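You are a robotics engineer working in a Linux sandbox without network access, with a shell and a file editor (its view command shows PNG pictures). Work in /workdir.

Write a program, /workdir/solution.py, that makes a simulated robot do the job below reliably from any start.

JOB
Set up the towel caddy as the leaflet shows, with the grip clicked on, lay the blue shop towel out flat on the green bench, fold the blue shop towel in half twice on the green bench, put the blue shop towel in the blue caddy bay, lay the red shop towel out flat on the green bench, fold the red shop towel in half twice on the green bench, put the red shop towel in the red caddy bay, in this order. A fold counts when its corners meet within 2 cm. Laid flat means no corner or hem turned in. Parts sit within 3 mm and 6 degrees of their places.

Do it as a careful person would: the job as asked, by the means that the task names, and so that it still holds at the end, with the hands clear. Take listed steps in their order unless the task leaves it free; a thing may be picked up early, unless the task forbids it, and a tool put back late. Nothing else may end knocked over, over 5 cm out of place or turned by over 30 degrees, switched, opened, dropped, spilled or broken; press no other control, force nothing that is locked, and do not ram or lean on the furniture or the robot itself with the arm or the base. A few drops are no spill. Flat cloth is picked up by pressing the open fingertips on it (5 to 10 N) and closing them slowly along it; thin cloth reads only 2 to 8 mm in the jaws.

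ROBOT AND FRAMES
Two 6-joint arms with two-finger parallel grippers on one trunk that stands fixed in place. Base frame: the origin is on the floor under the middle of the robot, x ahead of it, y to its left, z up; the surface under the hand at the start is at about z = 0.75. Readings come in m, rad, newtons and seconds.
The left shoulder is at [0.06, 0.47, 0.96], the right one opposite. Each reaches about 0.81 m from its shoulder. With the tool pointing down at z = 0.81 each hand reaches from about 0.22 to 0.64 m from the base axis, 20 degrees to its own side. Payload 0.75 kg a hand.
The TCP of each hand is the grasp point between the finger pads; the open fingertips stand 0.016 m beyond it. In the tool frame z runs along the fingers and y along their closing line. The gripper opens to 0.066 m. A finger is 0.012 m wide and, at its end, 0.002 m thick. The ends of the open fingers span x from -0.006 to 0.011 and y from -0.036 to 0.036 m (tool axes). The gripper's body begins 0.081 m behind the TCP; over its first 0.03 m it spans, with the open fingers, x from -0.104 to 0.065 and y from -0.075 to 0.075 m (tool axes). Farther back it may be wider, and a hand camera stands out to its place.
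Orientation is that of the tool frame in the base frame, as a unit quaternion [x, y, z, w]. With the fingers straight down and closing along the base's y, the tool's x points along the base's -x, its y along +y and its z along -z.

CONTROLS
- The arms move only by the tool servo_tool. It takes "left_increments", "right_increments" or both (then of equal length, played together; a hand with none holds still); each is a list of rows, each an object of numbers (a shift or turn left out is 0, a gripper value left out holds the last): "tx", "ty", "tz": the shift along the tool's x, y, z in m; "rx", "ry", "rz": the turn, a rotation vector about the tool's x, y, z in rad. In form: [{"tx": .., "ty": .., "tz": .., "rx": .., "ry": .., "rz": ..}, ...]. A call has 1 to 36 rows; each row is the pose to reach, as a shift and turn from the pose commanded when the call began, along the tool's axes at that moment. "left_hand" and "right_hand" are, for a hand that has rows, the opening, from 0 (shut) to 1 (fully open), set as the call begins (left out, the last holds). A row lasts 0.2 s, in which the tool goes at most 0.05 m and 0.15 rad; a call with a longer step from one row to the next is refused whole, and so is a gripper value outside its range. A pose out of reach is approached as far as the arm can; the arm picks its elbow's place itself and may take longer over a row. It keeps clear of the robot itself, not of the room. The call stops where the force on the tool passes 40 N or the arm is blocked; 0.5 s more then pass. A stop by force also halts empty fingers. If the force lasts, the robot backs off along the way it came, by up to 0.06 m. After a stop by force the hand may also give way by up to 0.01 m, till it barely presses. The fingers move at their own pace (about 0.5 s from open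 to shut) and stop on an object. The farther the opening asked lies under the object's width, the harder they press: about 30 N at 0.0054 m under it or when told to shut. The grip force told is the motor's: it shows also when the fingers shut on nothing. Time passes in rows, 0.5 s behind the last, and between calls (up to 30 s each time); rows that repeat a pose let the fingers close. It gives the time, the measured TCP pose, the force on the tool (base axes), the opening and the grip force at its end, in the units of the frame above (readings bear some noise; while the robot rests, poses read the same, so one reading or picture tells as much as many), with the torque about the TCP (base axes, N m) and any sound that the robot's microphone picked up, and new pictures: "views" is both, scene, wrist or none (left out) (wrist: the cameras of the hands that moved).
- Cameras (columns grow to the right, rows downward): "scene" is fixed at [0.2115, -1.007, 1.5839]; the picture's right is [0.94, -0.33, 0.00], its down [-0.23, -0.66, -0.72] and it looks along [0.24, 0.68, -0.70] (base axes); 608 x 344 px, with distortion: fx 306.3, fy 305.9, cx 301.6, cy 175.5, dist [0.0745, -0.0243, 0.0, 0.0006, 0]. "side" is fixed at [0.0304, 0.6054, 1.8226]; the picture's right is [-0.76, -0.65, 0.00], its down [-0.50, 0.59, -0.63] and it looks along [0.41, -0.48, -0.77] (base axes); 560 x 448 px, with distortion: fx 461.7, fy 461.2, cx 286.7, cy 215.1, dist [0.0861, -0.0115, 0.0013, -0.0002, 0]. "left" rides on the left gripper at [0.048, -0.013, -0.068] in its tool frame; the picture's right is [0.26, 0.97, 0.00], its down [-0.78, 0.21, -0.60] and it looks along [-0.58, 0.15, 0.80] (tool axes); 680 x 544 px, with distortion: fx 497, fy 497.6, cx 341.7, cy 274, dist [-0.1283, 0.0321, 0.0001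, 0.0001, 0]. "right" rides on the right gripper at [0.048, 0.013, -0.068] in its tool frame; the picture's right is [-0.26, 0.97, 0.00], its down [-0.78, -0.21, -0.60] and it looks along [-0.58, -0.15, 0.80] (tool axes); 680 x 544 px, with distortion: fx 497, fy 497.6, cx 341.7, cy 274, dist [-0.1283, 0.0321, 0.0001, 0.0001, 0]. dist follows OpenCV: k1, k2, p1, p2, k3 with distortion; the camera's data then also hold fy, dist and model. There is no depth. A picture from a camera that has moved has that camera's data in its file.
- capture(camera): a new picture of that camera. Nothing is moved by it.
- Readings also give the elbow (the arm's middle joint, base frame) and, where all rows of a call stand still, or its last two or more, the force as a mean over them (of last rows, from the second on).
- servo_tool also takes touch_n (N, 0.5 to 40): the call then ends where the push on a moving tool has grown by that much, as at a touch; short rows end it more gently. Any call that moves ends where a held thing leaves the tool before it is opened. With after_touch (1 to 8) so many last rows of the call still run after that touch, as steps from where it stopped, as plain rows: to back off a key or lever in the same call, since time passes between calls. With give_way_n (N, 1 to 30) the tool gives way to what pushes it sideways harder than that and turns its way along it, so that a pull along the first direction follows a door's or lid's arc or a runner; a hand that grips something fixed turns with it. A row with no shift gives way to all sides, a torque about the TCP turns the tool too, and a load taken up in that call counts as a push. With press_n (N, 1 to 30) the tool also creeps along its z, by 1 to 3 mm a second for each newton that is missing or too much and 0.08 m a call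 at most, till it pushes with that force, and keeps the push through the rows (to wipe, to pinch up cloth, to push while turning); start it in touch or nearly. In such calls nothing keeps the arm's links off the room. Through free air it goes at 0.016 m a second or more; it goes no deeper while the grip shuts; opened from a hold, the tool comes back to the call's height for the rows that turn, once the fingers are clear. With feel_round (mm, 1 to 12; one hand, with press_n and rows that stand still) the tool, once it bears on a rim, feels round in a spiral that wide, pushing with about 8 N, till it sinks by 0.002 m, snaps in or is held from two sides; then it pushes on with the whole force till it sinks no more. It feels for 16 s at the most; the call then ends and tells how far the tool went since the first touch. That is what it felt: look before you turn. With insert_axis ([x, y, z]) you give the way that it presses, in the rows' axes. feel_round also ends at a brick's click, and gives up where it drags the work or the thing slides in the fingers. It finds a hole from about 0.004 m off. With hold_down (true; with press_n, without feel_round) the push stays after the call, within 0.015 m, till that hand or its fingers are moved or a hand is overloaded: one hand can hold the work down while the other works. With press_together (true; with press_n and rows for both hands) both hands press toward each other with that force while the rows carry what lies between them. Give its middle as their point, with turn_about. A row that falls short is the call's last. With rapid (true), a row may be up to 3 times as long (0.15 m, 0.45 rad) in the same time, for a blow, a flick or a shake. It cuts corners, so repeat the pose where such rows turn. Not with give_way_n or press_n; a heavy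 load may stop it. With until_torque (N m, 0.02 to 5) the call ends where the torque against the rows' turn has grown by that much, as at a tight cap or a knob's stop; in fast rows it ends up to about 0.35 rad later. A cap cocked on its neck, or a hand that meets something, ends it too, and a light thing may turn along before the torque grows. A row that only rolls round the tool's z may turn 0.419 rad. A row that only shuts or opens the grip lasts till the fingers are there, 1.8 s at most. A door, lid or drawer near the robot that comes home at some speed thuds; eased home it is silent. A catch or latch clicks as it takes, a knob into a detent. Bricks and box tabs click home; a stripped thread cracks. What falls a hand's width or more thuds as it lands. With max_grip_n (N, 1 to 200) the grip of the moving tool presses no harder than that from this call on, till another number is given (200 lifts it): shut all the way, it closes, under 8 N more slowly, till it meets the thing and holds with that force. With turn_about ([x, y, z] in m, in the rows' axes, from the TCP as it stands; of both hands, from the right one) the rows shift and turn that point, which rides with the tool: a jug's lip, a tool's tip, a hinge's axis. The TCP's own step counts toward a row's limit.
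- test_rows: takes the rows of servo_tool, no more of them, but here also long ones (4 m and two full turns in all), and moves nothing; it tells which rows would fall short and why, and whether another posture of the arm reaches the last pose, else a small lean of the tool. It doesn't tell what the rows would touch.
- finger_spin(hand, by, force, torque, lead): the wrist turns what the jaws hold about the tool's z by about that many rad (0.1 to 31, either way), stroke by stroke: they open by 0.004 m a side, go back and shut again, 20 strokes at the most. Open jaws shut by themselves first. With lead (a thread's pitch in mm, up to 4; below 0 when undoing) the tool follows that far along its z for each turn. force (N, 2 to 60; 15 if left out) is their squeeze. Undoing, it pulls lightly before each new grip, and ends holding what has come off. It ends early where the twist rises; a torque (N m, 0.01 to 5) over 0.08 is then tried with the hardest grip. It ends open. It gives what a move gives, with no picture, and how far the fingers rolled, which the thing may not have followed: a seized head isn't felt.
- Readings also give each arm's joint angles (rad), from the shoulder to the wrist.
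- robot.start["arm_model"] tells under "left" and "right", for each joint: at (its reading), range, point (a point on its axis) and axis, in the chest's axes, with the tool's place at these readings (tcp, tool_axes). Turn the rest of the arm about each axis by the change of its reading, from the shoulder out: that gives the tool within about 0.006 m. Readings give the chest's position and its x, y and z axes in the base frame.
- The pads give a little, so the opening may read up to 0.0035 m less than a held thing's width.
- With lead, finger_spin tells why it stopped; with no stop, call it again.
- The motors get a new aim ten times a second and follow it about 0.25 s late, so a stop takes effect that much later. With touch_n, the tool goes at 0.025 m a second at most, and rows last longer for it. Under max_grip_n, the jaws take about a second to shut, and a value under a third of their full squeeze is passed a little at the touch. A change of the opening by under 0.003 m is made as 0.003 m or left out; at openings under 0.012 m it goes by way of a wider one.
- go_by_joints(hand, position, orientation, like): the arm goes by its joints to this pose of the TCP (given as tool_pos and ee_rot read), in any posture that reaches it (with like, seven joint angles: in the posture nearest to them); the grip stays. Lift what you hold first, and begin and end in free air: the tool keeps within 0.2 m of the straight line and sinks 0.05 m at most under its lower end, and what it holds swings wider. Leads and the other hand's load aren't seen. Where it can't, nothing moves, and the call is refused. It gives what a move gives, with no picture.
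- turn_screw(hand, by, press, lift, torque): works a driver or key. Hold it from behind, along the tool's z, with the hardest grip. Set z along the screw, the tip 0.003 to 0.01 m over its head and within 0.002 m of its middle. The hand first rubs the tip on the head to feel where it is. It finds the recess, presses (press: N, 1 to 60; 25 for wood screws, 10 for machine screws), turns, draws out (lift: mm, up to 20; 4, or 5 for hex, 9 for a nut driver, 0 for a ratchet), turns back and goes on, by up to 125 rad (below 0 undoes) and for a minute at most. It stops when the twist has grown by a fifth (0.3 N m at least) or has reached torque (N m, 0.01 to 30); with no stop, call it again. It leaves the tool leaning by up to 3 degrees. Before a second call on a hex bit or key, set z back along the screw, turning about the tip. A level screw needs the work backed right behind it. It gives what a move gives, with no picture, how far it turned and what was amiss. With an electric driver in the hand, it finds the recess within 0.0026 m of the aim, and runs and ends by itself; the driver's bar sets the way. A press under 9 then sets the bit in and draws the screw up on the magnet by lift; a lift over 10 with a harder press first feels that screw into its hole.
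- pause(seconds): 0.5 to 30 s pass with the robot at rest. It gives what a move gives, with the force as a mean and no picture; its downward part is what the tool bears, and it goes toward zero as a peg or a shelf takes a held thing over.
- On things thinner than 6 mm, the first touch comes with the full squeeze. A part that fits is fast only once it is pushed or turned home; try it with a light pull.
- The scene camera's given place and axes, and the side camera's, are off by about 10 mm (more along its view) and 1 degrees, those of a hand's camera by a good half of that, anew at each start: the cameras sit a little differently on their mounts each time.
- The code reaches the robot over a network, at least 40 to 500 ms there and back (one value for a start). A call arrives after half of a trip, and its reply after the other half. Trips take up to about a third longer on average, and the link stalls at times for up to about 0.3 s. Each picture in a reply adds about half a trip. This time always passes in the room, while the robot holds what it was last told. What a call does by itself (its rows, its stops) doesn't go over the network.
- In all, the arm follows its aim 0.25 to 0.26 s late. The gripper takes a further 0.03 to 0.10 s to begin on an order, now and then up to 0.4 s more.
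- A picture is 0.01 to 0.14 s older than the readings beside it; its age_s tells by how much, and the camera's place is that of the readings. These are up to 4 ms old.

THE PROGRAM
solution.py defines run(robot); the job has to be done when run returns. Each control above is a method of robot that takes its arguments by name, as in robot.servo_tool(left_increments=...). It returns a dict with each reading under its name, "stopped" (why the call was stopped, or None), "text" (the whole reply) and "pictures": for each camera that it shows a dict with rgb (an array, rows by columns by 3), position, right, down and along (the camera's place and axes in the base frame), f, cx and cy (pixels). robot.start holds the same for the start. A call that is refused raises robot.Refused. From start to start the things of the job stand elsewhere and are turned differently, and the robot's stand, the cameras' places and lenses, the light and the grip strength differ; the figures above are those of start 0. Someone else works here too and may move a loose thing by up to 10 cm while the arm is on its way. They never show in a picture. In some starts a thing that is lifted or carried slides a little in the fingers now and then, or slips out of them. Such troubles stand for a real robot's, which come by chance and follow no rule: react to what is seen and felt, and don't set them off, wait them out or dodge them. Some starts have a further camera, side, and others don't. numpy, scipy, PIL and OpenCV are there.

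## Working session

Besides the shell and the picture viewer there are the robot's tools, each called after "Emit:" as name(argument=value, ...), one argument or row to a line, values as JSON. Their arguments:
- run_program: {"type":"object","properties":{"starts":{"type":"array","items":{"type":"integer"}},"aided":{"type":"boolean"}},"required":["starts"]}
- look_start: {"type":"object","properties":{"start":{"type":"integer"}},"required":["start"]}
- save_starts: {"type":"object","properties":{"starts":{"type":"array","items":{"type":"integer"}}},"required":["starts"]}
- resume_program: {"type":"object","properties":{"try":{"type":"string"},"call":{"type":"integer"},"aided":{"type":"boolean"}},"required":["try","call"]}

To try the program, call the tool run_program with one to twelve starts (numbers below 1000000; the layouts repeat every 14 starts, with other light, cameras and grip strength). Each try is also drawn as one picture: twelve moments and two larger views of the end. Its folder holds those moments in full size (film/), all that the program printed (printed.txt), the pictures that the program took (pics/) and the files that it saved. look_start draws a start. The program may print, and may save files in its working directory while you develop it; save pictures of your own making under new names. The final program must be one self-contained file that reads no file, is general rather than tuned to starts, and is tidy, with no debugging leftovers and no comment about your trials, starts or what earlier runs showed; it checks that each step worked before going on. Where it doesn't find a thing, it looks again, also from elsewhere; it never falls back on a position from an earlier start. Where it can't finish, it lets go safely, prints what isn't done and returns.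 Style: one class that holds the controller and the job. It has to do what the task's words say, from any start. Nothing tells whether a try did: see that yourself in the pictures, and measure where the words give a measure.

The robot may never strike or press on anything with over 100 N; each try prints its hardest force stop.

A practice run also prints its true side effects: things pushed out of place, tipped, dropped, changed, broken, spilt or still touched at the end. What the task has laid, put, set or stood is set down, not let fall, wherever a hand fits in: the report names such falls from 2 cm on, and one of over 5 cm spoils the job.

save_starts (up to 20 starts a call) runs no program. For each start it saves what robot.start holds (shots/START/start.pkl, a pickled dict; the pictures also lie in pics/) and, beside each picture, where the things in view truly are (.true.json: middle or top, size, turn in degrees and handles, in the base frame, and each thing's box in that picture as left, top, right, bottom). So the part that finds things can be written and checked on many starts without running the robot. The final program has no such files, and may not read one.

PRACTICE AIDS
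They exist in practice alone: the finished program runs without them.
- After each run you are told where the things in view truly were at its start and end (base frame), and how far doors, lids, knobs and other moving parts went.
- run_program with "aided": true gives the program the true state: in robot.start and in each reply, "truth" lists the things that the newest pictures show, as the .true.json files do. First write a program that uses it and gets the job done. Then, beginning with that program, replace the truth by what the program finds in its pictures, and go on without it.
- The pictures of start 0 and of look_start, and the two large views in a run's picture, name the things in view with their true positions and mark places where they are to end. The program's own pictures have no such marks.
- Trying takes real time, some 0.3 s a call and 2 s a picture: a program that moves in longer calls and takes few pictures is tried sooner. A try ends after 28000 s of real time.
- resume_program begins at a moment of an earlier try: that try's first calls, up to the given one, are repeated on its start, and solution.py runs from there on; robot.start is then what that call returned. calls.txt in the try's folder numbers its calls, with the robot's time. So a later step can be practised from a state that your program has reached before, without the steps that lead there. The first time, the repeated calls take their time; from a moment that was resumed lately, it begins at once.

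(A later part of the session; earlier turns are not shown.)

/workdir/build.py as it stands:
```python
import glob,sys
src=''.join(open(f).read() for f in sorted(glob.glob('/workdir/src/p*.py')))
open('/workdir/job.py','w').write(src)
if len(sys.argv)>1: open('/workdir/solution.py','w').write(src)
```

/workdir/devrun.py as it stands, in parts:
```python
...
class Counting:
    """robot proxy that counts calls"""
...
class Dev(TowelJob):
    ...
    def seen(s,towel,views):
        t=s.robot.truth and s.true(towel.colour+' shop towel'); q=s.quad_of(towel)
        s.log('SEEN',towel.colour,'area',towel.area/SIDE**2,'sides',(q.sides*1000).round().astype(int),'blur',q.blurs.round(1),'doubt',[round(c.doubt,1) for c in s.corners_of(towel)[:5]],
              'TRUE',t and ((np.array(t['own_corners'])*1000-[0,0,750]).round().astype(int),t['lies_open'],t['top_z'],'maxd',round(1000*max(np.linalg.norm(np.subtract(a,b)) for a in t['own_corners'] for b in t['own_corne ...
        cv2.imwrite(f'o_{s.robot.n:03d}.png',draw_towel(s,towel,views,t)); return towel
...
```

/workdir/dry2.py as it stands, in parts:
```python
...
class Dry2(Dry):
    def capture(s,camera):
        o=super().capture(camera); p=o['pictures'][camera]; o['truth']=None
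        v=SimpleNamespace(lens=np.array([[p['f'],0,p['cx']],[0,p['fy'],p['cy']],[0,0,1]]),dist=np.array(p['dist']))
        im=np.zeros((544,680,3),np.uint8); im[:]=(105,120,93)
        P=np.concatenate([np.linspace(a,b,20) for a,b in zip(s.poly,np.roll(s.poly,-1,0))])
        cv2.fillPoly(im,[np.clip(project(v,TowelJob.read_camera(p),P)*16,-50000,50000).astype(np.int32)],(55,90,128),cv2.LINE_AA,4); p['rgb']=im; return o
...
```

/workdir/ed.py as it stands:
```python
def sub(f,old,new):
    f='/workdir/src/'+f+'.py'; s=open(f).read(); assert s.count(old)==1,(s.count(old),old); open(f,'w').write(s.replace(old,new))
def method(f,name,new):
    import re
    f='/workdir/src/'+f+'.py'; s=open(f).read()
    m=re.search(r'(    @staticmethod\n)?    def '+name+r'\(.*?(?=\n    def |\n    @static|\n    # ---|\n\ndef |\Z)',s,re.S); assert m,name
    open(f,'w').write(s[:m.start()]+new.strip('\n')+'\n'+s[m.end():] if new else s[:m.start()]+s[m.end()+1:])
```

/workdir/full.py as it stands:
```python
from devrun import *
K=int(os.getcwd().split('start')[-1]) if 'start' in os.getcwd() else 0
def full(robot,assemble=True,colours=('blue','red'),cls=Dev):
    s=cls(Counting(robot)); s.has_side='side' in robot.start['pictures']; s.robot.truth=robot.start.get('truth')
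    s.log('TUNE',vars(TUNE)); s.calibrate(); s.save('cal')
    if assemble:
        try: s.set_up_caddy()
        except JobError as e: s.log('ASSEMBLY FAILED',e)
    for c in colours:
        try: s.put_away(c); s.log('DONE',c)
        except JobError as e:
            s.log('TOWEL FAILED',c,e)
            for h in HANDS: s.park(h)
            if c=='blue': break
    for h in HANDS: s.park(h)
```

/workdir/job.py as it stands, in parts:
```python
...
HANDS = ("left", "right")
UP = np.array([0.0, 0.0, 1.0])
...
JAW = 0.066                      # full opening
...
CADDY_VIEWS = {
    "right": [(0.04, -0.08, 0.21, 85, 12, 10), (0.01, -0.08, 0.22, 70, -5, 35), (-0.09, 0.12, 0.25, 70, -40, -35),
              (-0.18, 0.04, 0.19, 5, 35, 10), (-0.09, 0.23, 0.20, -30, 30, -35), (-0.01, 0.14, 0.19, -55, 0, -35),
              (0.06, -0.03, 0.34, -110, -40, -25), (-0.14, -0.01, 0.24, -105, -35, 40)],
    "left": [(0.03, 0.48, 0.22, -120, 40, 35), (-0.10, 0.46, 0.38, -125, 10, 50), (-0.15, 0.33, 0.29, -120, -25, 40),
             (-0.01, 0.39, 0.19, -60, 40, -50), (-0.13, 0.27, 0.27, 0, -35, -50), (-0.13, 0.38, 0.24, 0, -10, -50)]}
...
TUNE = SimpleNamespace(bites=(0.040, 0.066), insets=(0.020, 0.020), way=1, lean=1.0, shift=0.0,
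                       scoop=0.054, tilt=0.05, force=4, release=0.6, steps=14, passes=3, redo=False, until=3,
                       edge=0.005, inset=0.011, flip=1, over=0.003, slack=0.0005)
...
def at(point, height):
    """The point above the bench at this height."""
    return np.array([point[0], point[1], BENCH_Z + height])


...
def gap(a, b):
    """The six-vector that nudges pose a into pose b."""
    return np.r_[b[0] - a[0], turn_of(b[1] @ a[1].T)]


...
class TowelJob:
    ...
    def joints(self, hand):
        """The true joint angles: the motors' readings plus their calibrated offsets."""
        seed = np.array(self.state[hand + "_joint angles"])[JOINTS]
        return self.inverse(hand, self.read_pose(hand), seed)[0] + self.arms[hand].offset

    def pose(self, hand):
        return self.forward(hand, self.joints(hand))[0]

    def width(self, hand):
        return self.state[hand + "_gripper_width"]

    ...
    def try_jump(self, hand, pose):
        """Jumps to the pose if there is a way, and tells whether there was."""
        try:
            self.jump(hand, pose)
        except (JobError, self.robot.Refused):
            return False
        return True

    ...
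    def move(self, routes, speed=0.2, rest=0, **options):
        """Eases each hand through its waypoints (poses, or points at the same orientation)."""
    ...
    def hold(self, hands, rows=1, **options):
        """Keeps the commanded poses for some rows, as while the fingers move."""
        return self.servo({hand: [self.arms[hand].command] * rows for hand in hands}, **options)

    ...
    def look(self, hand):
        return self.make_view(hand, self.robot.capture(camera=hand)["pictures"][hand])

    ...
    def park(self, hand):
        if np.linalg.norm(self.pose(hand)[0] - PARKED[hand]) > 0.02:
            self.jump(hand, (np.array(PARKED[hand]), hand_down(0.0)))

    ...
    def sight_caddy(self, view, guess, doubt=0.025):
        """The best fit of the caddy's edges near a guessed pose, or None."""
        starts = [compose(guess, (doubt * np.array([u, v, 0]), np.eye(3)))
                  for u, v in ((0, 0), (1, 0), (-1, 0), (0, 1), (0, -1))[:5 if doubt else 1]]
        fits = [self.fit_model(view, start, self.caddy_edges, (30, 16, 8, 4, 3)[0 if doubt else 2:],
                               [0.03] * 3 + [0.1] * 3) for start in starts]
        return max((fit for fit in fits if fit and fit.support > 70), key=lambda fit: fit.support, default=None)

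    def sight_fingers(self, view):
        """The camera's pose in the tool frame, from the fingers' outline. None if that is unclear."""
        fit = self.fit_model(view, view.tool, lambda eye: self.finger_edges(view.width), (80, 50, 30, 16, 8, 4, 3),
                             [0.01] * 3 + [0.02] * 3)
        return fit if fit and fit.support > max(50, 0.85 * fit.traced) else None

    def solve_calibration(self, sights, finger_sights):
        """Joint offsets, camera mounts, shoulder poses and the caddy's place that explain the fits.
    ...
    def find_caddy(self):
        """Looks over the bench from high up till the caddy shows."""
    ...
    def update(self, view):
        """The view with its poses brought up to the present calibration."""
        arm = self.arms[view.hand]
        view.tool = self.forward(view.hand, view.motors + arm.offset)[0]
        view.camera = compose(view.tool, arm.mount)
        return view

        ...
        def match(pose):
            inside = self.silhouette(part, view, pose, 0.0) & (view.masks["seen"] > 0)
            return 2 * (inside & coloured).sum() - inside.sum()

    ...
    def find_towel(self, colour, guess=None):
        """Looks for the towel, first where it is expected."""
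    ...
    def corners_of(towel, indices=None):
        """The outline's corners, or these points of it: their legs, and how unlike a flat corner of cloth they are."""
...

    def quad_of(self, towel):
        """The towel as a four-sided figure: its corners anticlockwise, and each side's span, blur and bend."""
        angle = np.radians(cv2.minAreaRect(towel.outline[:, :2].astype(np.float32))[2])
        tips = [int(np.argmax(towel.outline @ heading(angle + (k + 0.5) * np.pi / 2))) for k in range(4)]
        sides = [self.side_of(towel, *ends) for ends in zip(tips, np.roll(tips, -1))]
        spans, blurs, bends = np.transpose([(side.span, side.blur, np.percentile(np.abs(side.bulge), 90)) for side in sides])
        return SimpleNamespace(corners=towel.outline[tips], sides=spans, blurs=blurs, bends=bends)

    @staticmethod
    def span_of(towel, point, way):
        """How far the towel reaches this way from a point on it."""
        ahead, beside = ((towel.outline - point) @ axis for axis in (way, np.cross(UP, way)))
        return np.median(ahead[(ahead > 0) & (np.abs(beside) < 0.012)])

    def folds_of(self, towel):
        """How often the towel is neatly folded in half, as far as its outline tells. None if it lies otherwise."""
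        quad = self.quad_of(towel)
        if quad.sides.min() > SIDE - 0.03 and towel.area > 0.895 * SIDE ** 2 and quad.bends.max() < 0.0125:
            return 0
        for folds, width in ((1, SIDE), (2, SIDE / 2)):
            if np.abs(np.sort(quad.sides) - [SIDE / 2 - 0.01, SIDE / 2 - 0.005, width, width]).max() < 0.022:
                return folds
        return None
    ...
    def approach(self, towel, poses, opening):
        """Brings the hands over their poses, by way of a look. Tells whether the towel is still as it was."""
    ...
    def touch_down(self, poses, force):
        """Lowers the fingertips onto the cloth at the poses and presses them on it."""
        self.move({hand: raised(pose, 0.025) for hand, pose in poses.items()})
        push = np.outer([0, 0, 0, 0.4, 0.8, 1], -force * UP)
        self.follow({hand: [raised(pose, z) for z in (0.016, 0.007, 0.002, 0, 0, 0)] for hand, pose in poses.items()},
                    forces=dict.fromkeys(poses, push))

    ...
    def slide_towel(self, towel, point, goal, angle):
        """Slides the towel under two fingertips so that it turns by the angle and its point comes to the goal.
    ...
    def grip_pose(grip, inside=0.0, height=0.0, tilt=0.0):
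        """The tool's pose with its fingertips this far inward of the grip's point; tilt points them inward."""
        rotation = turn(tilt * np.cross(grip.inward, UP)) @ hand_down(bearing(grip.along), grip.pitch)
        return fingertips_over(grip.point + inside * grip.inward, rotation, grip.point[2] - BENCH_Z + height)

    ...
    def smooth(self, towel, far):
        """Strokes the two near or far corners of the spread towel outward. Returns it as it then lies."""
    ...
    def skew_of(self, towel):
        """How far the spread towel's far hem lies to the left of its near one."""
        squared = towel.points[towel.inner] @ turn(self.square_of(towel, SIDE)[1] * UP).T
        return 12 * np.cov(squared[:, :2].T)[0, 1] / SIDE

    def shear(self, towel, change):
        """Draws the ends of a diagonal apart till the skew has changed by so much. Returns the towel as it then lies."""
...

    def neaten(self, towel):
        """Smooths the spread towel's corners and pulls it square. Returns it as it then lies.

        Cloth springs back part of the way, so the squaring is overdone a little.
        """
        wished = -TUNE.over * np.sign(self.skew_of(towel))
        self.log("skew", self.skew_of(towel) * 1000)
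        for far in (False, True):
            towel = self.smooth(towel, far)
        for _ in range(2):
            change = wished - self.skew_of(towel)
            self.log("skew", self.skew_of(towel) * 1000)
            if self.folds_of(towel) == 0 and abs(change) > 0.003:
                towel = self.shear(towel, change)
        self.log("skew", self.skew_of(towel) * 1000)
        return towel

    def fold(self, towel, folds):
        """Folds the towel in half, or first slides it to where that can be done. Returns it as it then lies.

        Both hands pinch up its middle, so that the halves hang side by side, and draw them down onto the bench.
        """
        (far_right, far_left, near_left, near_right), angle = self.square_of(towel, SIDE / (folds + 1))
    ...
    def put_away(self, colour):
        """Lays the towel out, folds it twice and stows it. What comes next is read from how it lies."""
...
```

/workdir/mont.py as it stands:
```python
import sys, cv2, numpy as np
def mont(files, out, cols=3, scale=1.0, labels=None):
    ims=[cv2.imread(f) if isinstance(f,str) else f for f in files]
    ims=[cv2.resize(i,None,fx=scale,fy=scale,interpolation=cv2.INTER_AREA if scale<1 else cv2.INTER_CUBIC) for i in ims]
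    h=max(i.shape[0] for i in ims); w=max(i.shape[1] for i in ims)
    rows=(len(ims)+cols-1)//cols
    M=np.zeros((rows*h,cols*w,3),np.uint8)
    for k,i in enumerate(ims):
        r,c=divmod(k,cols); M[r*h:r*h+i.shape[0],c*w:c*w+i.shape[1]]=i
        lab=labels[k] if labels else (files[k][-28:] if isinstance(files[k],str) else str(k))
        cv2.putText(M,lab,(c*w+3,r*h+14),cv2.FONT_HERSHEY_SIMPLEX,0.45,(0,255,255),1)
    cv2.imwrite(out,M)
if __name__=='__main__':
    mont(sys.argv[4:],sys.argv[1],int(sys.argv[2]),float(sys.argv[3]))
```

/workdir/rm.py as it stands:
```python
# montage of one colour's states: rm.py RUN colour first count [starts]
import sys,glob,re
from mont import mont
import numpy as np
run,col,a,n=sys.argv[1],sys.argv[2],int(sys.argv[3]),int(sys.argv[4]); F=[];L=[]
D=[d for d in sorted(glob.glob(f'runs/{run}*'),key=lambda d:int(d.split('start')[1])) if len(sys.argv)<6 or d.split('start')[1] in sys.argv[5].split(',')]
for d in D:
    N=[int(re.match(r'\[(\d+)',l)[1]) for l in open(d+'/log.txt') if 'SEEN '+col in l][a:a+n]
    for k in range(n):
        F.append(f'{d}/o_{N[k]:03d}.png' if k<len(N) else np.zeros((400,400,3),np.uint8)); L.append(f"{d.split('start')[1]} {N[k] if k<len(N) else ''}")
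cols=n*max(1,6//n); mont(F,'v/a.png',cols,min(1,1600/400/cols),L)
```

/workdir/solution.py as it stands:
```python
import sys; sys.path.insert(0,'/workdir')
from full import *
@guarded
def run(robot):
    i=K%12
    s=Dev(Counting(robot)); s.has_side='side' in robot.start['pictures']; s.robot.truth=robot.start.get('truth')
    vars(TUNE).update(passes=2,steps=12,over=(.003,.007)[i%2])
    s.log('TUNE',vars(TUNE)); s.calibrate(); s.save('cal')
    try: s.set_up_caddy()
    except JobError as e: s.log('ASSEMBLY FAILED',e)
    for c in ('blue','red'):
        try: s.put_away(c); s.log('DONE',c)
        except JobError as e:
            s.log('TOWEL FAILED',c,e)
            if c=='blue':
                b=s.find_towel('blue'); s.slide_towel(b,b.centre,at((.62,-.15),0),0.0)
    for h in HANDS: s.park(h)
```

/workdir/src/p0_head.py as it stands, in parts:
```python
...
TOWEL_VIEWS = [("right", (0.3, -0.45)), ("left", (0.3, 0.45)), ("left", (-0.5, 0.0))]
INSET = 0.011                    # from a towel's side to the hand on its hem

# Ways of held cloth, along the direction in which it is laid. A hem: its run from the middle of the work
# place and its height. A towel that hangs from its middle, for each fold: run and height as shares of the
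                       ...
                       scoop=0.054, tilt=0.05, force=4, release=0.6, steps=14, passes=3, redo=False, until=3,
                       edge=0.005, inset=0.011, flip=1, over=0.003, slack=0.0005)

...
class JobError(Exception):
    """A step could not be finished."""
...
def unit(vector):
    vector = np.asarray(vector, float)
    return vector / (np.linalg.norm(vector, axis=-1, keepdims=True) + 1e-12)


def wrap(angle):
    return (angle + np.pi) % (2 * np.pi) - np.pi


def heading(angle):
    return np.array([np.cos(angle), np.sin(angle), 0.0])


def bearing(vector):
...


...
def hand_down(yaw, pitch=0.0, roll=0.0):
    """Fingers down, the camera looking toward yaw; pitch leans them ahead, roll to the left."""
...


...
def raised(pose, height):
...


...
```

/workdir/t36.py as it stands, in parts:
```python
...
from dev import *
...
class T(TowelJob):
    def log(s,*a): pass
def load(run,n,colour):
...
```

```bash
cd /workdir; python3 - <<'E'
from ed import *
method('p4_calib','calibrate','''
    def tour_caddy(self, varied):
        """Takes each hand through its views of the caddy, calibrating as it goes.

        Returns the views and the sights of the fingers. A varied tour has twice as many views, all a little different.
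        """
        sights, fingers = [self.find_caddy()], []
        views, self.caddy = [sights[0].view], sights[0].pose
        for hand, rows in CADDY_VIEWS.items():
            for row in rows * (1 + varied):
                row = row + varied * self.chance.normal(size=6) * np.repeat([0.012, 5], 3)
                if self.try_jump(hand, (at(self.caddy[0], 0) + row[:3], hand_down(*np.radians(row[3:])))):
                    views.append(self.look(hand))
                    sights += filter(None, [self.sight_caddy(views[-1], self.caddy)])
                    fingers += filter(None, [self.sight_fingers(views[-1])])
                    misfit = self.solve_calibration(sights, fingers)
                    if misfit.max() > 5:
                        sights.pop(int(np.argmax(misfit)))
                        self.solve_calibration(sights, fingers)
            self.park(hand)
        return views, fingers

    def calibrate(self):
        """Learns where hands and cameras truly are, from many views of the caddy."""
        self.park("left")
        for attempt in range(4):
            views, fingers = self.tour_caddy(attempt > 0)
            sights = list(filter(None, [self.sight_caddy(self.update(view), self.caddy, 0) for view in views]))
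            misfit = self.solve_calibration(sights, fingers) if sights else []
            self.log("calibration", len(views), [fit.support for fit in sights], len(fingers), misfit)
            sights = [fit for fit, miss in zip(sights, misfit) if miss < 3.5]
            if len(sights) > 0.65 * len(views) and all(
                    sum(fit.view.hand == hand for fit in sights) > 3 and any(fit.view.hand == hand for fit in fingers)
                    for hand in HANDS):
                self.solve_calibration(sights, fingers)
                return
        raise JobError("the hands could not be calibrated")
''')
E
python3 build.py; python3 rm.py 062 red 2 4 90,94,95,99,91,96
```

```text
(no output)
```

View /workdir/v/a.png

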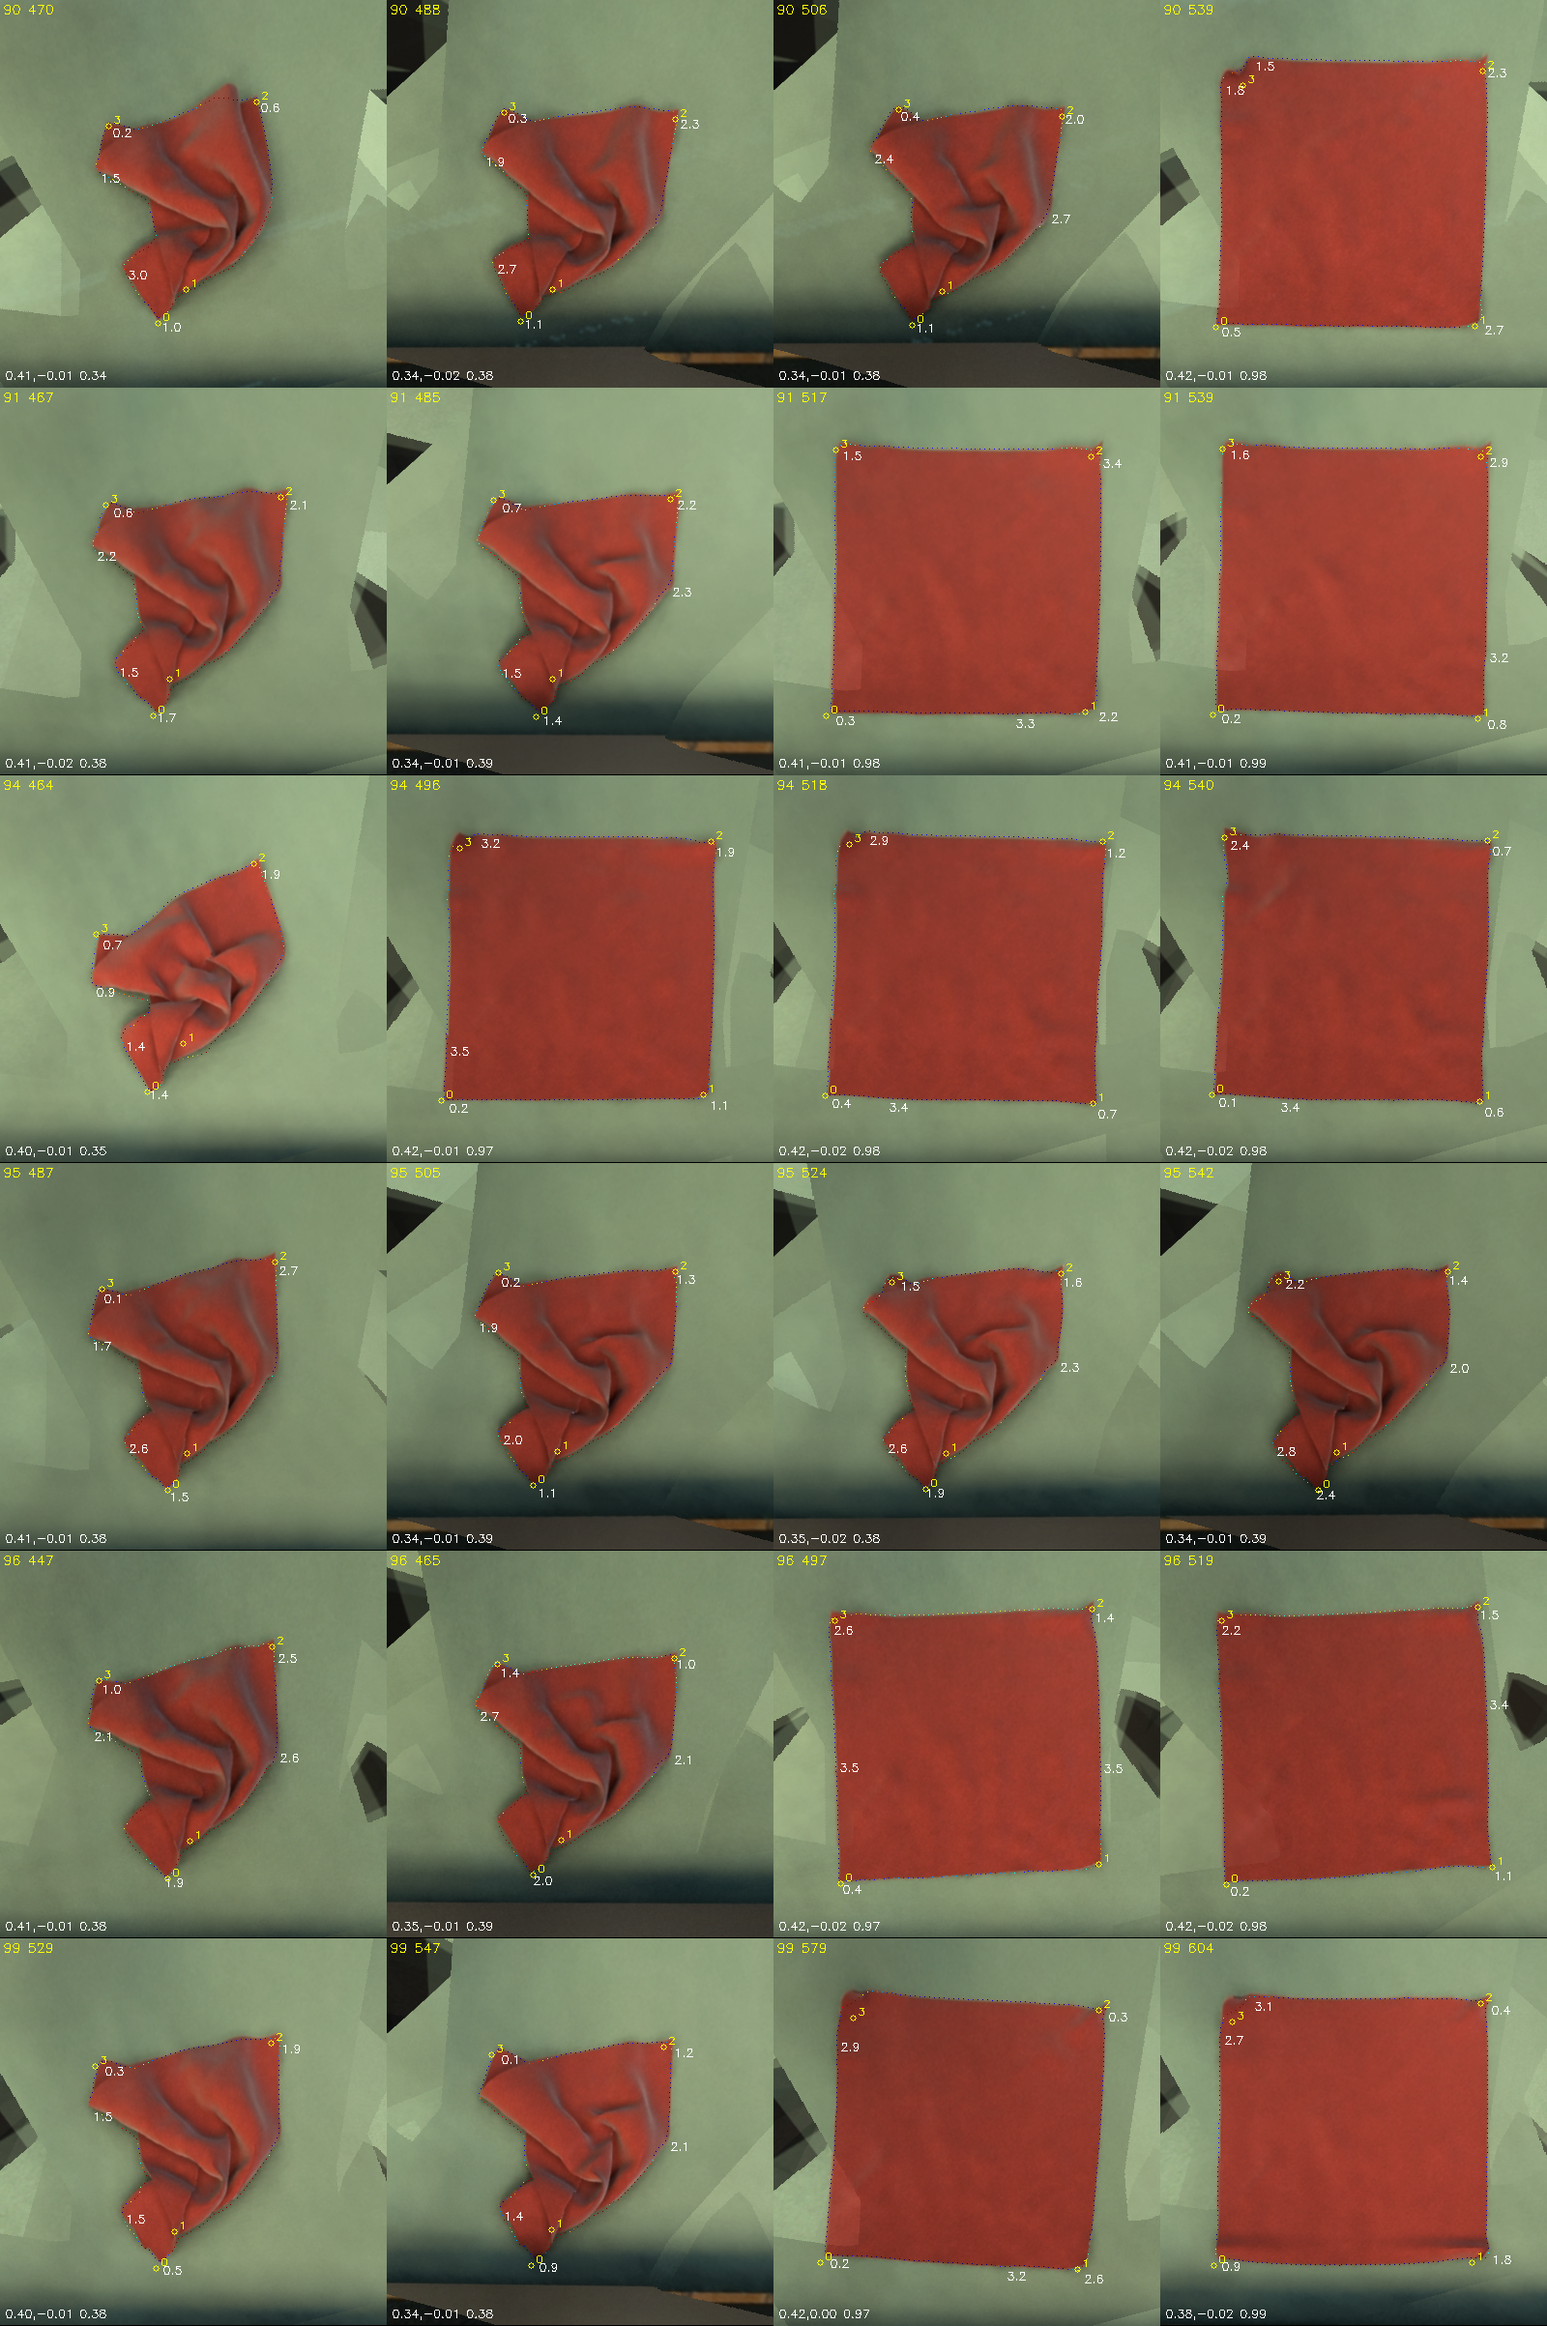

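```bash
cd /workdir; grep -n "blurs\|\.corners\|\.bends\|\.sides" src/*.py devrun.py dry2.py | cut -c1-170; grep -A14 "STATE blue 1" runs/062_start98/log.txt | tail -16 | cut -c1-330; grep "TRUE plumb\|TRUE hanging\|TRUE pinched" runs/062_start98/log.txt | cut -c1-200; cat mont.py; sed -n '/def draw_towel/,/^def [a-z]*(/p' devrun.py | head -30
```

```text
src/p6_towel_vision.py:113:        spans, blurs, bends = np.transpose([(side.span, side.blur, np.percentile(np.abs(side.bulge), 90)) for side in sides])
src/p6_towel_vision.py:114:        return SimpleNamespace(corners=towel.outline[tips], sides=spans, blurs=blurs, bends=bends)
src/p6_towel_vision.py:125:        if quad.sides.min() > SIDE - 0.03 and towel.area > 0.895 * SIDE ** 2 and quad.bends.max() < 0.0125:
src/p6_towel_vision.py:128:            if np.abs(np.sort(quad.sides) - [SIDE / 2 - 0.01, SIDE / 2 - 0.005, width, width]).max() < 0.022:
src/p7_towel.py:173:        for first, second in itertools.permutations(self.corners_of(towel)[:7], 2):
src/p7_towel.py:222:        return towel, self.corners_of(towel, tips) if misses.max() < 0.05 else None
src/p7_towel.py:289:            towel = self.tease(towel, self.corners_of(towel)[:1])
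src/p7_towel.py:303:        return self.tease(towel, self.chance.permutation(self.corners_of(towel)[:3])), None, 0
src/p7_towel.py:326:        sides = np.roll(quad.corners, -1, 0) - quad.corners
src/p7_towel.py:328:        far = min(range(4), key=lambda k: abs(angles[k]) + 9 * (abs(quad.sides[k] - width) > 0.06))
src/p7_towel.py:329:        return np.roll(quad.corners, -far, 0), angles[far]
src/p7_towel.py:477:        u, v, _ = np.abs((self.quad_of(towel).corners - middle) @ self.caddy[1]).max(0)
devrun.py:46:        s.log('SEEN',towel.colour,'area',towel.area/SIDE**2,'sides',(q.sides*1000).round().astype(int),'blur',q.blurs.round(1),'doubt',[round(c.doubt,1) for 
devrun.py:227:    for k in s.corners_of(towel)[:5]:
devrun.py:268:    C=s.quad_of(towel).corners; o=np.argsort(C[:,0]); near=C[o[:2]]; far=C[o[2:]]; near=near[np.argsort(-near[:,1])]; far=far[np.argsort(-far[:,1])]
devrun.py:274:    C=s.quad_of(towel).corners; o=np.argsort(C[:,0]); near=C[o[:2]]; far=C[o[2:]]; return near[np.argsort(-near[:,1])],far[np.argsort(-far[:,1])]
devrun.py:293:    C=s.quad_of(towel).corners; d=np.roll(C,-1,0)-C; k=np.argmax(np.abs(d[:,1])); a=unit(d[k]-d[k-2]); a=np.cross(a,UP); return C.mean(0),a*np.sign(a[0])
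[349 543s] SEEN blue area 0.494 sides [274, 132, 274, 134] blur [0.9, 2.2, 0.9, 3.0] doubt [0.6, 0.9, 1.3, 1.4, 3.7] TRUE [[[545, -74, 1], [270, -92, 1], [268, -89, 6], [544, -69, 4]], 0.51, 0.76, 'maxd', 277]
[349 543s] STATE blue 1
[349 543s] saved blue_349 call 349 02:32:22
[349 543s] spans 138.7 139.4 30.3 [397.9, 32.5, 750.0]
[349 543s] spans 138.3 138.0 32.9 [405.7, -63.2, 750.0]
[353 550s] unmoved 4586 0.0 1074 0.0
[354 550s] unmoved 4543 0.0 1104 0.0
[357 557s] pinched [[[2.4, -1.5, 1.3], 0.0034, 0.55], [[1.3, 3.5, 3.0], 0.0042, 0.6]]
[358 557s] TRUE pinched [[516, -79, 1], [303, -89, 1], [300, -87, 5], [514, -75, 4]] 0.4 0.781 maxd 216
[361 561s] TRUE plumb [[429, -87, 36], [402, -75, 33], [384, -85, 33], [432, -86, 43]] 0.08 0.918 maxd 49
[364 564s] TRUE hanging [[290, -84, 28], [270, -75, 35], [253, -83, 38], [303, -80, 33]] 0.09 0.908 maxd 50
[365 568s] widths [0.0034, 0.0036]
[376 589s] SEEN blue area 0.25 sides [130, 130, 132, 133] blur [3.2, 2.4, 8.9, 0.8] doubt [0.6, 1.9, 3.3, 3.8, 4.2] TRUE [[[420, -90, 2], [417, -83, 2], [409, -78, 8], [433, -91, 2]], 0.26, 0.785, 'maxd', 28]
[376 589s] STATE blue 2
[376 589s] saved blue_376 call 376 02:34:24
[379 593s] stage -1.4 [183.0, 154.5, 0.0] True
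[313 484s] TRUE pinched [[311, 137, 2], [297, -139, 5], [538, -154, 5], [551, 123, 2]] 0.88 0.77 maxd 369
[316 488s] TRUE plumb [[437, 129, 24], [400, -142, 25], [426, -148, 24], [448, 127, 27]] 0.08 0.913 maxd 277
[319 491s] TRUE hanging [[519, 124, 23], [496, -146, 23], [517, -154, 30], [532, 123, 34]] 0.15 0.91 maxd 278
[358 557s] TRUE pinched [[516, -79, 1], [303, -89, 1], [300, -87, 5], [514, -75, 4]] 0.4 0.781 maxd 216
[361 561s] TRUE plumb [[429, -87, 36], [402, -75, 33], [384, -85, 33], [432, -86, 43]] 0.08 0.918 maxd 49
[364 564s] TRUE hanging [[290, -84, 28], [270, -75, 35], [253, -83, 38], [303, -80, 33]] 0.09 0.908 maxd 50
[588 926s] TRUE pinched [[296, 127, 1], [281, -150, 6], [523, -163, 6], [539, 112, 1]] 0.89 0.772 maxd 368
[591 930s] TRUE plumb [[418, 118, 25], [392, -154, 25], [419, -156, 24], [427, 117, 25]] 0.07 0.914 maxd 274
[594 934s] TRUE hanging [[518, 120, 22], [499, -152, 24], [535, -154, 29], [524, 120, 30]] 0.14 0.909 maxd 275
[633 1002s] TRUE pinched [[509, -81, 1], [297, -90, 1], [296, -89, 9], [508, -80, 5]] 0.39 0.779 maxd 213
[636 1006s] TRUE plumb [[421, -91, 37], [408, -77, 32], [387, -88, 34], [426, -93, 47]] 0.08 0.918 maxd 41
[639 1009s] TRUE hanging [[291, -81, 24], [276, -79, 37], [246, -86, 41], [303, -83, 34]] 0.09 0.909 maxd 58
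import sys, cv2, numpy as np
def mont(files, out, cols=3, scale=1.0, labels=None):
    ims=[cv2.imread(f) if isinstance(f,str) else f for f in files]
    ims=[cv2.resize(i,None,fx=scale,fy=scale,interpolation=cv2.INTER_AREA if scale<1 else cv2.INTER_CUBIC) for i in ims]
    h=max(i.shape[0] for i in ims); w=max(i.shape[1] for i in ims)
    rows=(len(ims)+cols-1)//cols
    M=np.zeros((rows*h,cols*w,3),np.uint8)
    for k,i in enumerate(ims):
        r,c=divmod(k,cols); M[r*h:r*h+i.shape[0],c*w:c*w+i.shape[1]]=i
        lab=labels[k] if labels else (files[k][-28:] if isinstance(files[k],str) else str(k))
        cv2.putText(M,lab,(c*w+3,r*h+14),cv2.FONT_HERSHEY_SIMPLEX,0.45,(0,255,255),1)
    cv2.imwrite(out,M)
if __name__=='__main__':
    mont(sys.argv[4:],sys.argv[1],int(sys.argv[2]),float(sys.argv[3]))
def draw_towel(s,towel,views,t=None,half=.2):
    c=towel.centre; step=half/200; im=ortho(views[::-1],c,half,step); im=np.clip(im*1.25,0,255).astype(np.uint8)
    uv=lambda p:(int(round((c[1]+half-p[1])/step-1)),int(round((c[0]+half-p[0])/step-1)))
    cols=cv2.applyColorMap(np.clip(towel.blur/7*255,0,255).astype(np.uint8)[:,None],cv2.COLORMAP_JET)[:,0]
    for p,q in list(zip(towel.outline,cols))[::5]: cv2.circle(im,uv(p),0,q.tolist(),-1)
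    for k in s.corners_of(towel)[:5]:
        if k.doubt<5: u=uv(k.point); cv2.putText(im,f'{k.doubt:.1f}',(u[0]+4,u[1]+14),0,.4,(255,255,255))
    for k,p in enumerate(t['own_corners'] if t else []):
        u=uv(p); cv2.circle(im,u,3,(0,255,255),1); cv2.putText(im,str(k),(u[0]+5,u[1]-3),0,0.35,(0,255,255))
    cv2.putText(im,f'{c[0]:.2f},{c[1]:.2f}'+(f' {t["lies_open"]}' if t else ''),(5,392),0,.4,(255,255,255))
    return im
def tc(s,c='blue',tag=''):
```

```bash
cd /workdir; python3 - <<'E'
from ed import *
method('p6_towel_vision','side_of','''
    @staticmethod
    def side_of(towel, start, end):
        """The outline from one of its points to another: its points, span, length and blur, and how it bulges."""
        indices = (start + np.arange((end - start) % len(towel.blur) + 1)) % len(towel.blur)
        points = towel.outline[indices]
        outward = np.cross(unit(points[-1] - points[0]), UP)
        return SimpleNamespace(points=points, span=np.linalg.norm(points[-1] - points[0]), length=0.001 * len(indices),
                               blur=towel.blur[indices].mean(), outward=outward, bulge=(points - points[0]) @ outward)
''')
method('p6_towel_vision','quad_of','''
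    def quad_of(self, towel):
        """The towel as a four-sided figure, anticlockwise: the corners where its sides would meet, how far the
        cloth falls short of each, and each side's span and bend."""
        angle = np.radians(cv2.minAreaRect(towel.outline[:, :2].astype(np.float32))[2])
        tips = [int(np.argmax(towel.outline @ heading(angle + (k + 0.5) * np.pi / 2))) for k in range(4)]
        normals, offsets, bends = [], [], []
        for k in range(4):
            points = self.side_of(towel, tips[k], tips[k - 3]).points[:, :2]
            first, second = (np.median(points[int(a * len(points)):int(b * len(points)) + 1], 0)
                             for a, b in ((0.08, 0.4), (0.6, 0.92)))
            across = angle + (k + 1) * np.pi / 2
            normals.append(heading(across + np.clip(wrap(bearing(second - first) - np.pi / 2 - across), -0.5, 0.5))[:2])
            offsets.append(normals[k] @ (first + second) / 2)
            bends.append(np.percentile(np.abs(points @ normals[k] - offsets[k]), 90))
        corners = np.array([at(np.linalg.solve([normals[k - 1], normals[k]], [offsets[k - 1], offsets[k]]), 0)
                            for k in range(4)])
        inward = unit(towel.centre - corners)
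        curls = np.array([((towel.outline - corner) @ way).min() for corner, way in zip(corners, inward)])
        return SimpleNamespace(corners=corners, curls=curls, bends=np.array(bends),
                               sides=np.linalg.norm(np.roll(corners, -1, 0) - corners, axis=1))
''')
sub('p7_towel',"np.abs((self.quad_of(towel).corners - middle) @ self.caddy[1]).max(0)","np.abs((towel.outline - middle) @ self.caddy[1]).max(0)")
s=open('devrun.py').read(); s=s.replace("'blur',q.blurs.round(1),'doubt',[round(c.doubt,1) for c in s.corners_of(towel)[:5]],","'curl',(q.curls*1000).round().astype(int),'bend',(q.bends*1000).round().astype(int),"); open('devrun.py','w').write(s)
E
python3 build.py; cat t37.py; cat an5.py
```

```text
from t36 import *
for a in sys.argv[1:]:
    run,n,c=a.split(':'); s,t,C=load(run,int(n),c)
    cs=s.corners_of(t)[:7]
    k=int(np.argmax(t.outline@[.7,-.7,0])); x=s.corners_of(t,[k])[0]
    print(a,[(name(k,C),round(float(k.doubt),1)) for k in cs],'extreme',round(float(x.doubt),1),((x.point-C[2])*1000).round(),[round(float(np.degrees(bearing(x.legs[i])))) for i in (1,-1)],int(1000*x.covered[1]),int(1000*x.covered[-1]))
# per start: flatten passes, fold components
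import sys,glob,re,numpy as np
f=lambda a:str(np.round(a).astype(int).tolist()).replace(' ','')
def arr(l,tag): return np.array(eval('[['+l.split(tag)[1].split('[[',1)[1].lstrip('[').split(']]')[0]+']]'),float)
for d in sorted(glob.glob(f'runs/{sys.argv[1]}*')):
    L=open(d+'/log.txt').read().split('\n'); T=eval(L[0].split('TUNE')[1].split('}')[0]+'}') if 'TUNE' in L[0] else {}
    print('==',d[5:],*[f'{k}={T.get(k)}' for k in sys.argv[2:]]); st=None; out=''
    for i,l in enumerate(L):
        if 'STATE' in l:
            c,n=l.split()[-2:]; seen=[x for x in L[:i] if 'SEEN' in x][-1]; C=arr(seen,'TRUE') if 'TRUE [[' in seen else None
            if st and st[0]!=c: print(out); out=''
            folded=st and st[0]==c and any('TRUE plumb' in x for x in L[st[2]:i])
            if folded and C is not None:
                P=arr([x for x in L[st[2]:i] if 'TRUE plumb' in x][-1],'plumb'); wd=[x for x in L[st[2]:i] if 'widths' in x]; wd=f(np.array(eval(wd[-1].split('widths')[1]))*1e4) if wd else ''
                if st[1]=='0':
                    o=np.argsort(-P[:,1]); prs=[sorted(p,key=lambda k:P[k,0]) for p in (o[:2],o[2:])]
                    out+=f' |F1 hang{f([P[a,2]-P[b,2] for a,b in prs])} gap{f([np.linalg.norm(C[a]-C[b]) for a,b in prs])} z{f(C[:,2].max())} {wd}>{n}'
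                else:
                    o=np.argsort(-P[:,0]); R=(C[o]-C[o[0]]*[1,1,0])*[-1,1,1]
                    out+=f' |F2 hang{f(P[o[1:],2]-P[o[0],2])} x{f(R[1:,0])} y{f(R[1:,1])} z{f(R[:,2])} MAX {round(max(np.linalg.norm(a-b) for a in C for b in C))} {wd}>{n}'
            else: out+=f' {c[0]}{n[0]}'+(':'+seen.split('area')[1].split()[0][1:4] if n in('None','0') else '')
            st=(c,n,i)
        if any(k in l for k in ('TROUBLE','lost early','jammed','FAILED','Traceback','40 N','left the tool')): out+=' !'+[k for k in ('TROUBLE','lost early','jammed','FAILED','Traceback','40 N','left the tool') if k in l][0]
        if 'TRUE in bay' in l or ('SEEN' in l and any('TRUE in bay' in x for x in L[i-3:i])): out+=' bay'+re.findall(r"maxd'?,? (\d+)",l)[0]
    print(out)
```

```bash
cd /workdir; sed -n 1,25p t36.py; cat > t39.py <<'E'
from t36 import *
import glob,re
f=lambda a:str(np.round(a).astype(int).tolist()).replace(' ','')
for k in (90,94,99,91,98):
    d=f'062_start{k}'; L=open(f'runs/{d}/log.txt').read().split('\n')
    for l in L:
        if 'SEEN red' in l and 'TRUE [[' in l:
            a=float(l.split('area')[1].split()[0]); n=int(re.match(r'\[(\d+)',l)[1])
            if a>.85 or (a<.52 and n>560):
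                try: s,t,C=load(d,n,'red')
                except Exception as e: continue
                q=s.quad_of(t); o=[int(np.argmin(np.linalg.norm(C[:,:2]-c[:2],axis=1))) for c in q.corners]
                print(k,n,a,f(q.sides*1000),'curl',f(q.curls*1000),'true',f(np.linalg.norm((C[o]-q.corners)[:,:2],axis=1)*1000),'z',f(C[o,2]*1000-750),'bend',f(q.bends*1000),s.folds_of(t))
E
python3 t39.py 2>&1 | tail -50
```

```text
# offline: hem choice on saved views
from dev import *
import sys
class T(TowelJob):
    def log(s,*a): pass
def load(run,n,colour):
    fs=[f for f in sorted(glob.glob(f'runs/{run}/views/*.pkl')) if int(f[-7:-4])<=n][-3:]
    L=[loadview(f) for f in fs]; V=[l[0] for l in L]; Tr=L[-1][3]; Tr=Tr['things'] if isinstance(Tr,dict) else Tr
    t=[t for t in Tr if t['name']==colour+' shop towel'][0]
    s=T.__new__(T); s.chance=np.random.default_rng(0)
    return s,s.outline_towel(colour,V,np.array(t['centre'])),np.array(t['own_corners'])
def name(c,C):
    d=np.linalg.norm(C[:,:2]-c.point[:2],axis=1); return str(d.argmin()) if d.min()<.02 else '?'
if __name__=='__main__':
  for a in sys.argv[1:]:
    run,n,c=a.split(':'); s,t,C=load(run,int(n),c)
    cs=s.corners_of(t)[:5]; h=s.choose_hem(t,0)
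    print(a,[(name(k,C),round(float(k.doubt),1),int(1000*k.covered[1]),int(1000*k.covered[-1])) for k in cs],h and ([name(k,C) for k in h[0]],h[1],round(float(wrap(-np.pi/2-bearing(h[0][1].point-h[0][0].point))),2)))
90 539 0.978 [271,274,275,274] curl [0,5,4,15] true [5,6,11,35] z [1,13,16,11] bend [1,1,5,1] 0
90 557 0.974 [272,276,272,272] curl [-2,6,4,15] true [7,6,10,35] z [1,12,15,11] bend [1,1,6,2] 0
90 575 0.974 [271,274,273,274] curl [0,5,4,16] true [6,6,11,35] z [1,13,16,11] bend [1,1,6,1] 0
94 496 0.973 [273,269,275,274] curl [1,4,5,11] true [5,7,5,19] z [1,8,4,19] bend [1,1,5,2] 0
94 518 0.984 [275,271,276,275] curl [3,-2,4,13] true [3,2,3,18] z [1,5,3,19] bend [2,1,1,2] 0
94 540 0.977 [275,271,274,273] curl [3,-2,3,2] true [4,1,3,4] z [1,5,2,13] bend [2,2,1,2] 0
94 561 0.994 [275,273,276,277] curl [3,-1,3,1] true [3,1,2,3] z [1,5,2,13] bend [2,1,1,1] 0
94 588 0.514 [277,140,282,142] curl [1,4,2,4] true [135,136,4,7] z [1,4,4,15] bend [2,2,2,1] 1
94 606 0.509 [277,139,280,139] curl [0,3,2,4] true [131,135,5,9] z [1,4,4,1] bend [1,2,1,1] 1
94 633 0.266 [141,155,142,136] curl [3,10,5,3] true [129,12,135,190] z [1,1,3,3] bend [1,4,1,1] 2
94 652 0.268 [153,141,137,143] curl [10,4,1,4] true [10,136,194,133] z [1,3,3,1] bend [6,1,1,1] 2
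94 677 0.247 [141,147,137,146] curl [5,4,0,2] true [6,125,188,138] z [7,9,9,9] bend [2,5,1,1] 2
99 579 0.975 [273,273,276,272] curl [0,7,2,13] true [10,12,9,30] z [1,13,9,24] bend [1,3,2,2] 0
99 604 0.99 [279,273,276,275] curl [6,3,2,16] true [3,14,9,27] z [1,14,8,24] bend [4,1,2,1] 0
99 622 0.989 [277,274,276,275] curl [5,5,2,16] true [5,13,9,28] z [1,13,8,24] bend [3,1,2,1] 0
91 517 0.984 [272,273,276,275] curl [0,5,4,2] true [8,11,13,4] z [1,13,17,5] bend [1,1,2,2] 0
91 539 0.993 [278,276,275,271] curl [1,1,5,1] true [7,7,12,2] z [1,6,16,5] bend [1,1,2,1] 0
91 561 0.987 [279,274,274,271] curl [2,3,0,2] true [6,8,5,4] z [1,5,8,2] bend [1,1,1,2] 0
91 582 1.0 [276,276,276,275] curl [1,0,-1,0] true [6,6,5,4] z [1,6,8,4] bend [1,1,1,1] 0
91 602 1.0 [277,278,277,274] curl [0,1,-1,2] true [8,6,4,5] z [1,6,8,3] bend [1,1,1,1] 0
91 629 0.512 [278,140,281,139] curl [1,1,1,2] true [131,135,9,5] z [1,11,11,5] bend [2,1,1,1] 1
91 647 0.508 [280,140,277,138] curl [1,3,1,2] true [131,134,4,7] z [1,10,1,5] bend [1,1,1,1] 1
91 674 0.264 [144,152,140,137] curl [4,13,4,4] true [125,13,129,189] z [1,15,2,2] bend [2,7,2,1] 2
91 693 0.267 [152,139,139,144] curl [12,4,1,3] true [10,130,194,136] z [1,2,2,1] bend [7,1,2,1] 2
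91 718 0.25 [157,141,128,153] curl [13,4,-2,1] true [13,133,189,140] z [9,7,7,9] bend [11,8,1,1] 2
98 515 0.976 [274,273,272,272] curl [0,5,5,0] true [3,7,1,5] z [1,11,9,4] bend [1,2,3,2] 0
98 537 0.989 [279,275,273,271] curl [2,1,2,1] true [2,2,2,6] z [1,6,7,3] bend [1,1,2,1] 0
98 559 0.981 [279,273,273,271] curl [3,1,0,2] true [2,1,2,3] z [1,6,7,1] bend [1,1,1,2] 0
98 579 0.992 [277,276,273,272] curl [2,0,0,2] true [1,1,1,2] z [1,6,8,1] bend [1,1,1,1] 0
98 606 0.506 [280,140,276,137] curl [1,3,1,1] true [136,137,1,1] z [3,9,1,1] bend [1,1,2,1] 1
98 624 0.503 [279,140,275,138] curl [1,2,2,1] true [136,137,3,1] z [3,9,1,1] bend [1,1,2,1] 1
98 651 0.251 [144,133,139,141] curl [3,8,4,6] true [137,8,110,187] z [14,14,2,2] bend [1,1,3,2] 2
98 670 0.256 [146,138,137,143] curl [4,7,9,4] true [138,6,118,188] z [14,1,2,2] bend [1,8,2,1] 2
98 695 0.235 [146,136,145,126] curl [1,0,5,4] true [139,5,130,185] z [23,8,7,23] bend [1,1,3,2] 2
```

```bash
cd /workdir; python3 - <<'E'
from ed import *
method('p7_towel','neaten','''
    def neaten(self, towel):
        """Smooths the spread towel's corners and pulls it square. Returns it as it then lies.

        Cloth springs back part of the way, so the squaring is overdone a little.
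        """
        wished = -TUNE.over * np.sign(self.skew_of(towel))
        self.log("skew", self.skew_of(towel) * 1000)
        for far in (False, True):
            towel = self.smooth(towel, far)
        for _ in range(2):
            quad = self.quad_of(towel)
            if quad.curls.max() > CURL:
                towel = self.smooth(towel, quad.corners[quad.curls.argmax()][0] > towel.centre[0])
        for _ in range(2):
            change = wished - self.skew_of(towel)
            self.log("skew", self.skew_of(towel) * 1000)
            if self.folds_of(towel) == 0 and abs(change) > 0.003:
                towel = self.shear(towel, change)
        self.log("skew", self.skew_of(towel) * 1000)
        return towel
''')
sub('p0_head',"INSET = 0.011                    # from a towel's side to the hand on its hem\n","INSET = 0.011                    # from a towel's side to the hand on its hem\nCURL = 0.008                     # how far a flat corner may seem to fall short\n")
sub('p0_head',"over=0.003","over=0.005")
E
python3 build.py
cat > exp6.py <<'E'
from full import *
class Exp6(Dev):
    style='plain'
    def snap(s,tag,hands=('right',)):
        for h in hands:
            p=s.robot.capture(camera=h)['pictures'][h]['rgb']; cv2.imwrite(f'w_{s.colour}_{tag}_{h[0]}.png',np.ascontiguousarray(p[::-1,::-1,::-1]))
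    def truth(s,tag):
        super().truth(tag)
        if s.second and tag in('pinched','plumb','hanging'): s.snap(tag)
    second=False
    def pinch(s,towel,grips,bite,plies=1):
        s.second=plies==2
        if plies!=2 or s.style=='plain': return super().pinch(towel,grips,bite,plies)
        poses, hands = {hand: s.grip_pose(grip) for hand, grip in grips.items()}, list(grips)
        if not s.approach(towel, poses, bite / JAW): return False
        if s.style=='steps':
            s.touch_down(poses,7); s.snap('66')
            for w in (50,36,24,14):
                s.hold(hands,2,grip=dict.fromkeys(hands,w/66),max_grip_n=30); s.snap(str(w))
            s.hold(hands,2,grip=dict.fromkeys(hands,0.0))
        if s.style=='zip':
            s.move({'right':raised(poses['right'],.03)},grip={'right':.044/JAW})
            s.touch_down({'left':poses['left']},7); s.hold(['left'],2,grip={'left':0.0},max_grip_n=30); s.snap('zip'); Dev.truth(s,'zipped')
            s.touch_down({'right':poses['right']},7); s.snap('44'); s.hold(['right'],2,grip={'right':0.0},max_grip_n=30)
        s.log("pinched", [(gap(poses[hand], s.pose(hand))[:3] * 1000, s.width(hand), grips[hand].pitch) for hand in grips])
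        return all(map(s.holds_cloth,hands))
def one(robot,colour,cls=Exp6,**kw):
    s=cls(Counting(robot)); s.has_side='side' in robot.start['pictures']; s.robot.truth=robot.start.get('truth')
    vars(TUNE).update(dict(passes=2,steps=10,until=2,colour=colour),**kw); s.style=kw.get('style','plain')
    s.log('TUNE',vars(TUNE)); s.calibrate()
    if colour=='red':
        b=s.find_towel('blue'); s.slide_towel(b,b.centre,at((.30,.40),0),0.0)
    s.put_away(colour)
E
cat > solution.py <<'E'
import sys; sys.path.insert(0,'/workdir')
from exp6 import *
@guarded
def run(robot):
    i=K%12
    one(robot,('blue','red')[i%2],style=('plain','steps','zip')[i//2%3])
E
```

```text
(no output)
```

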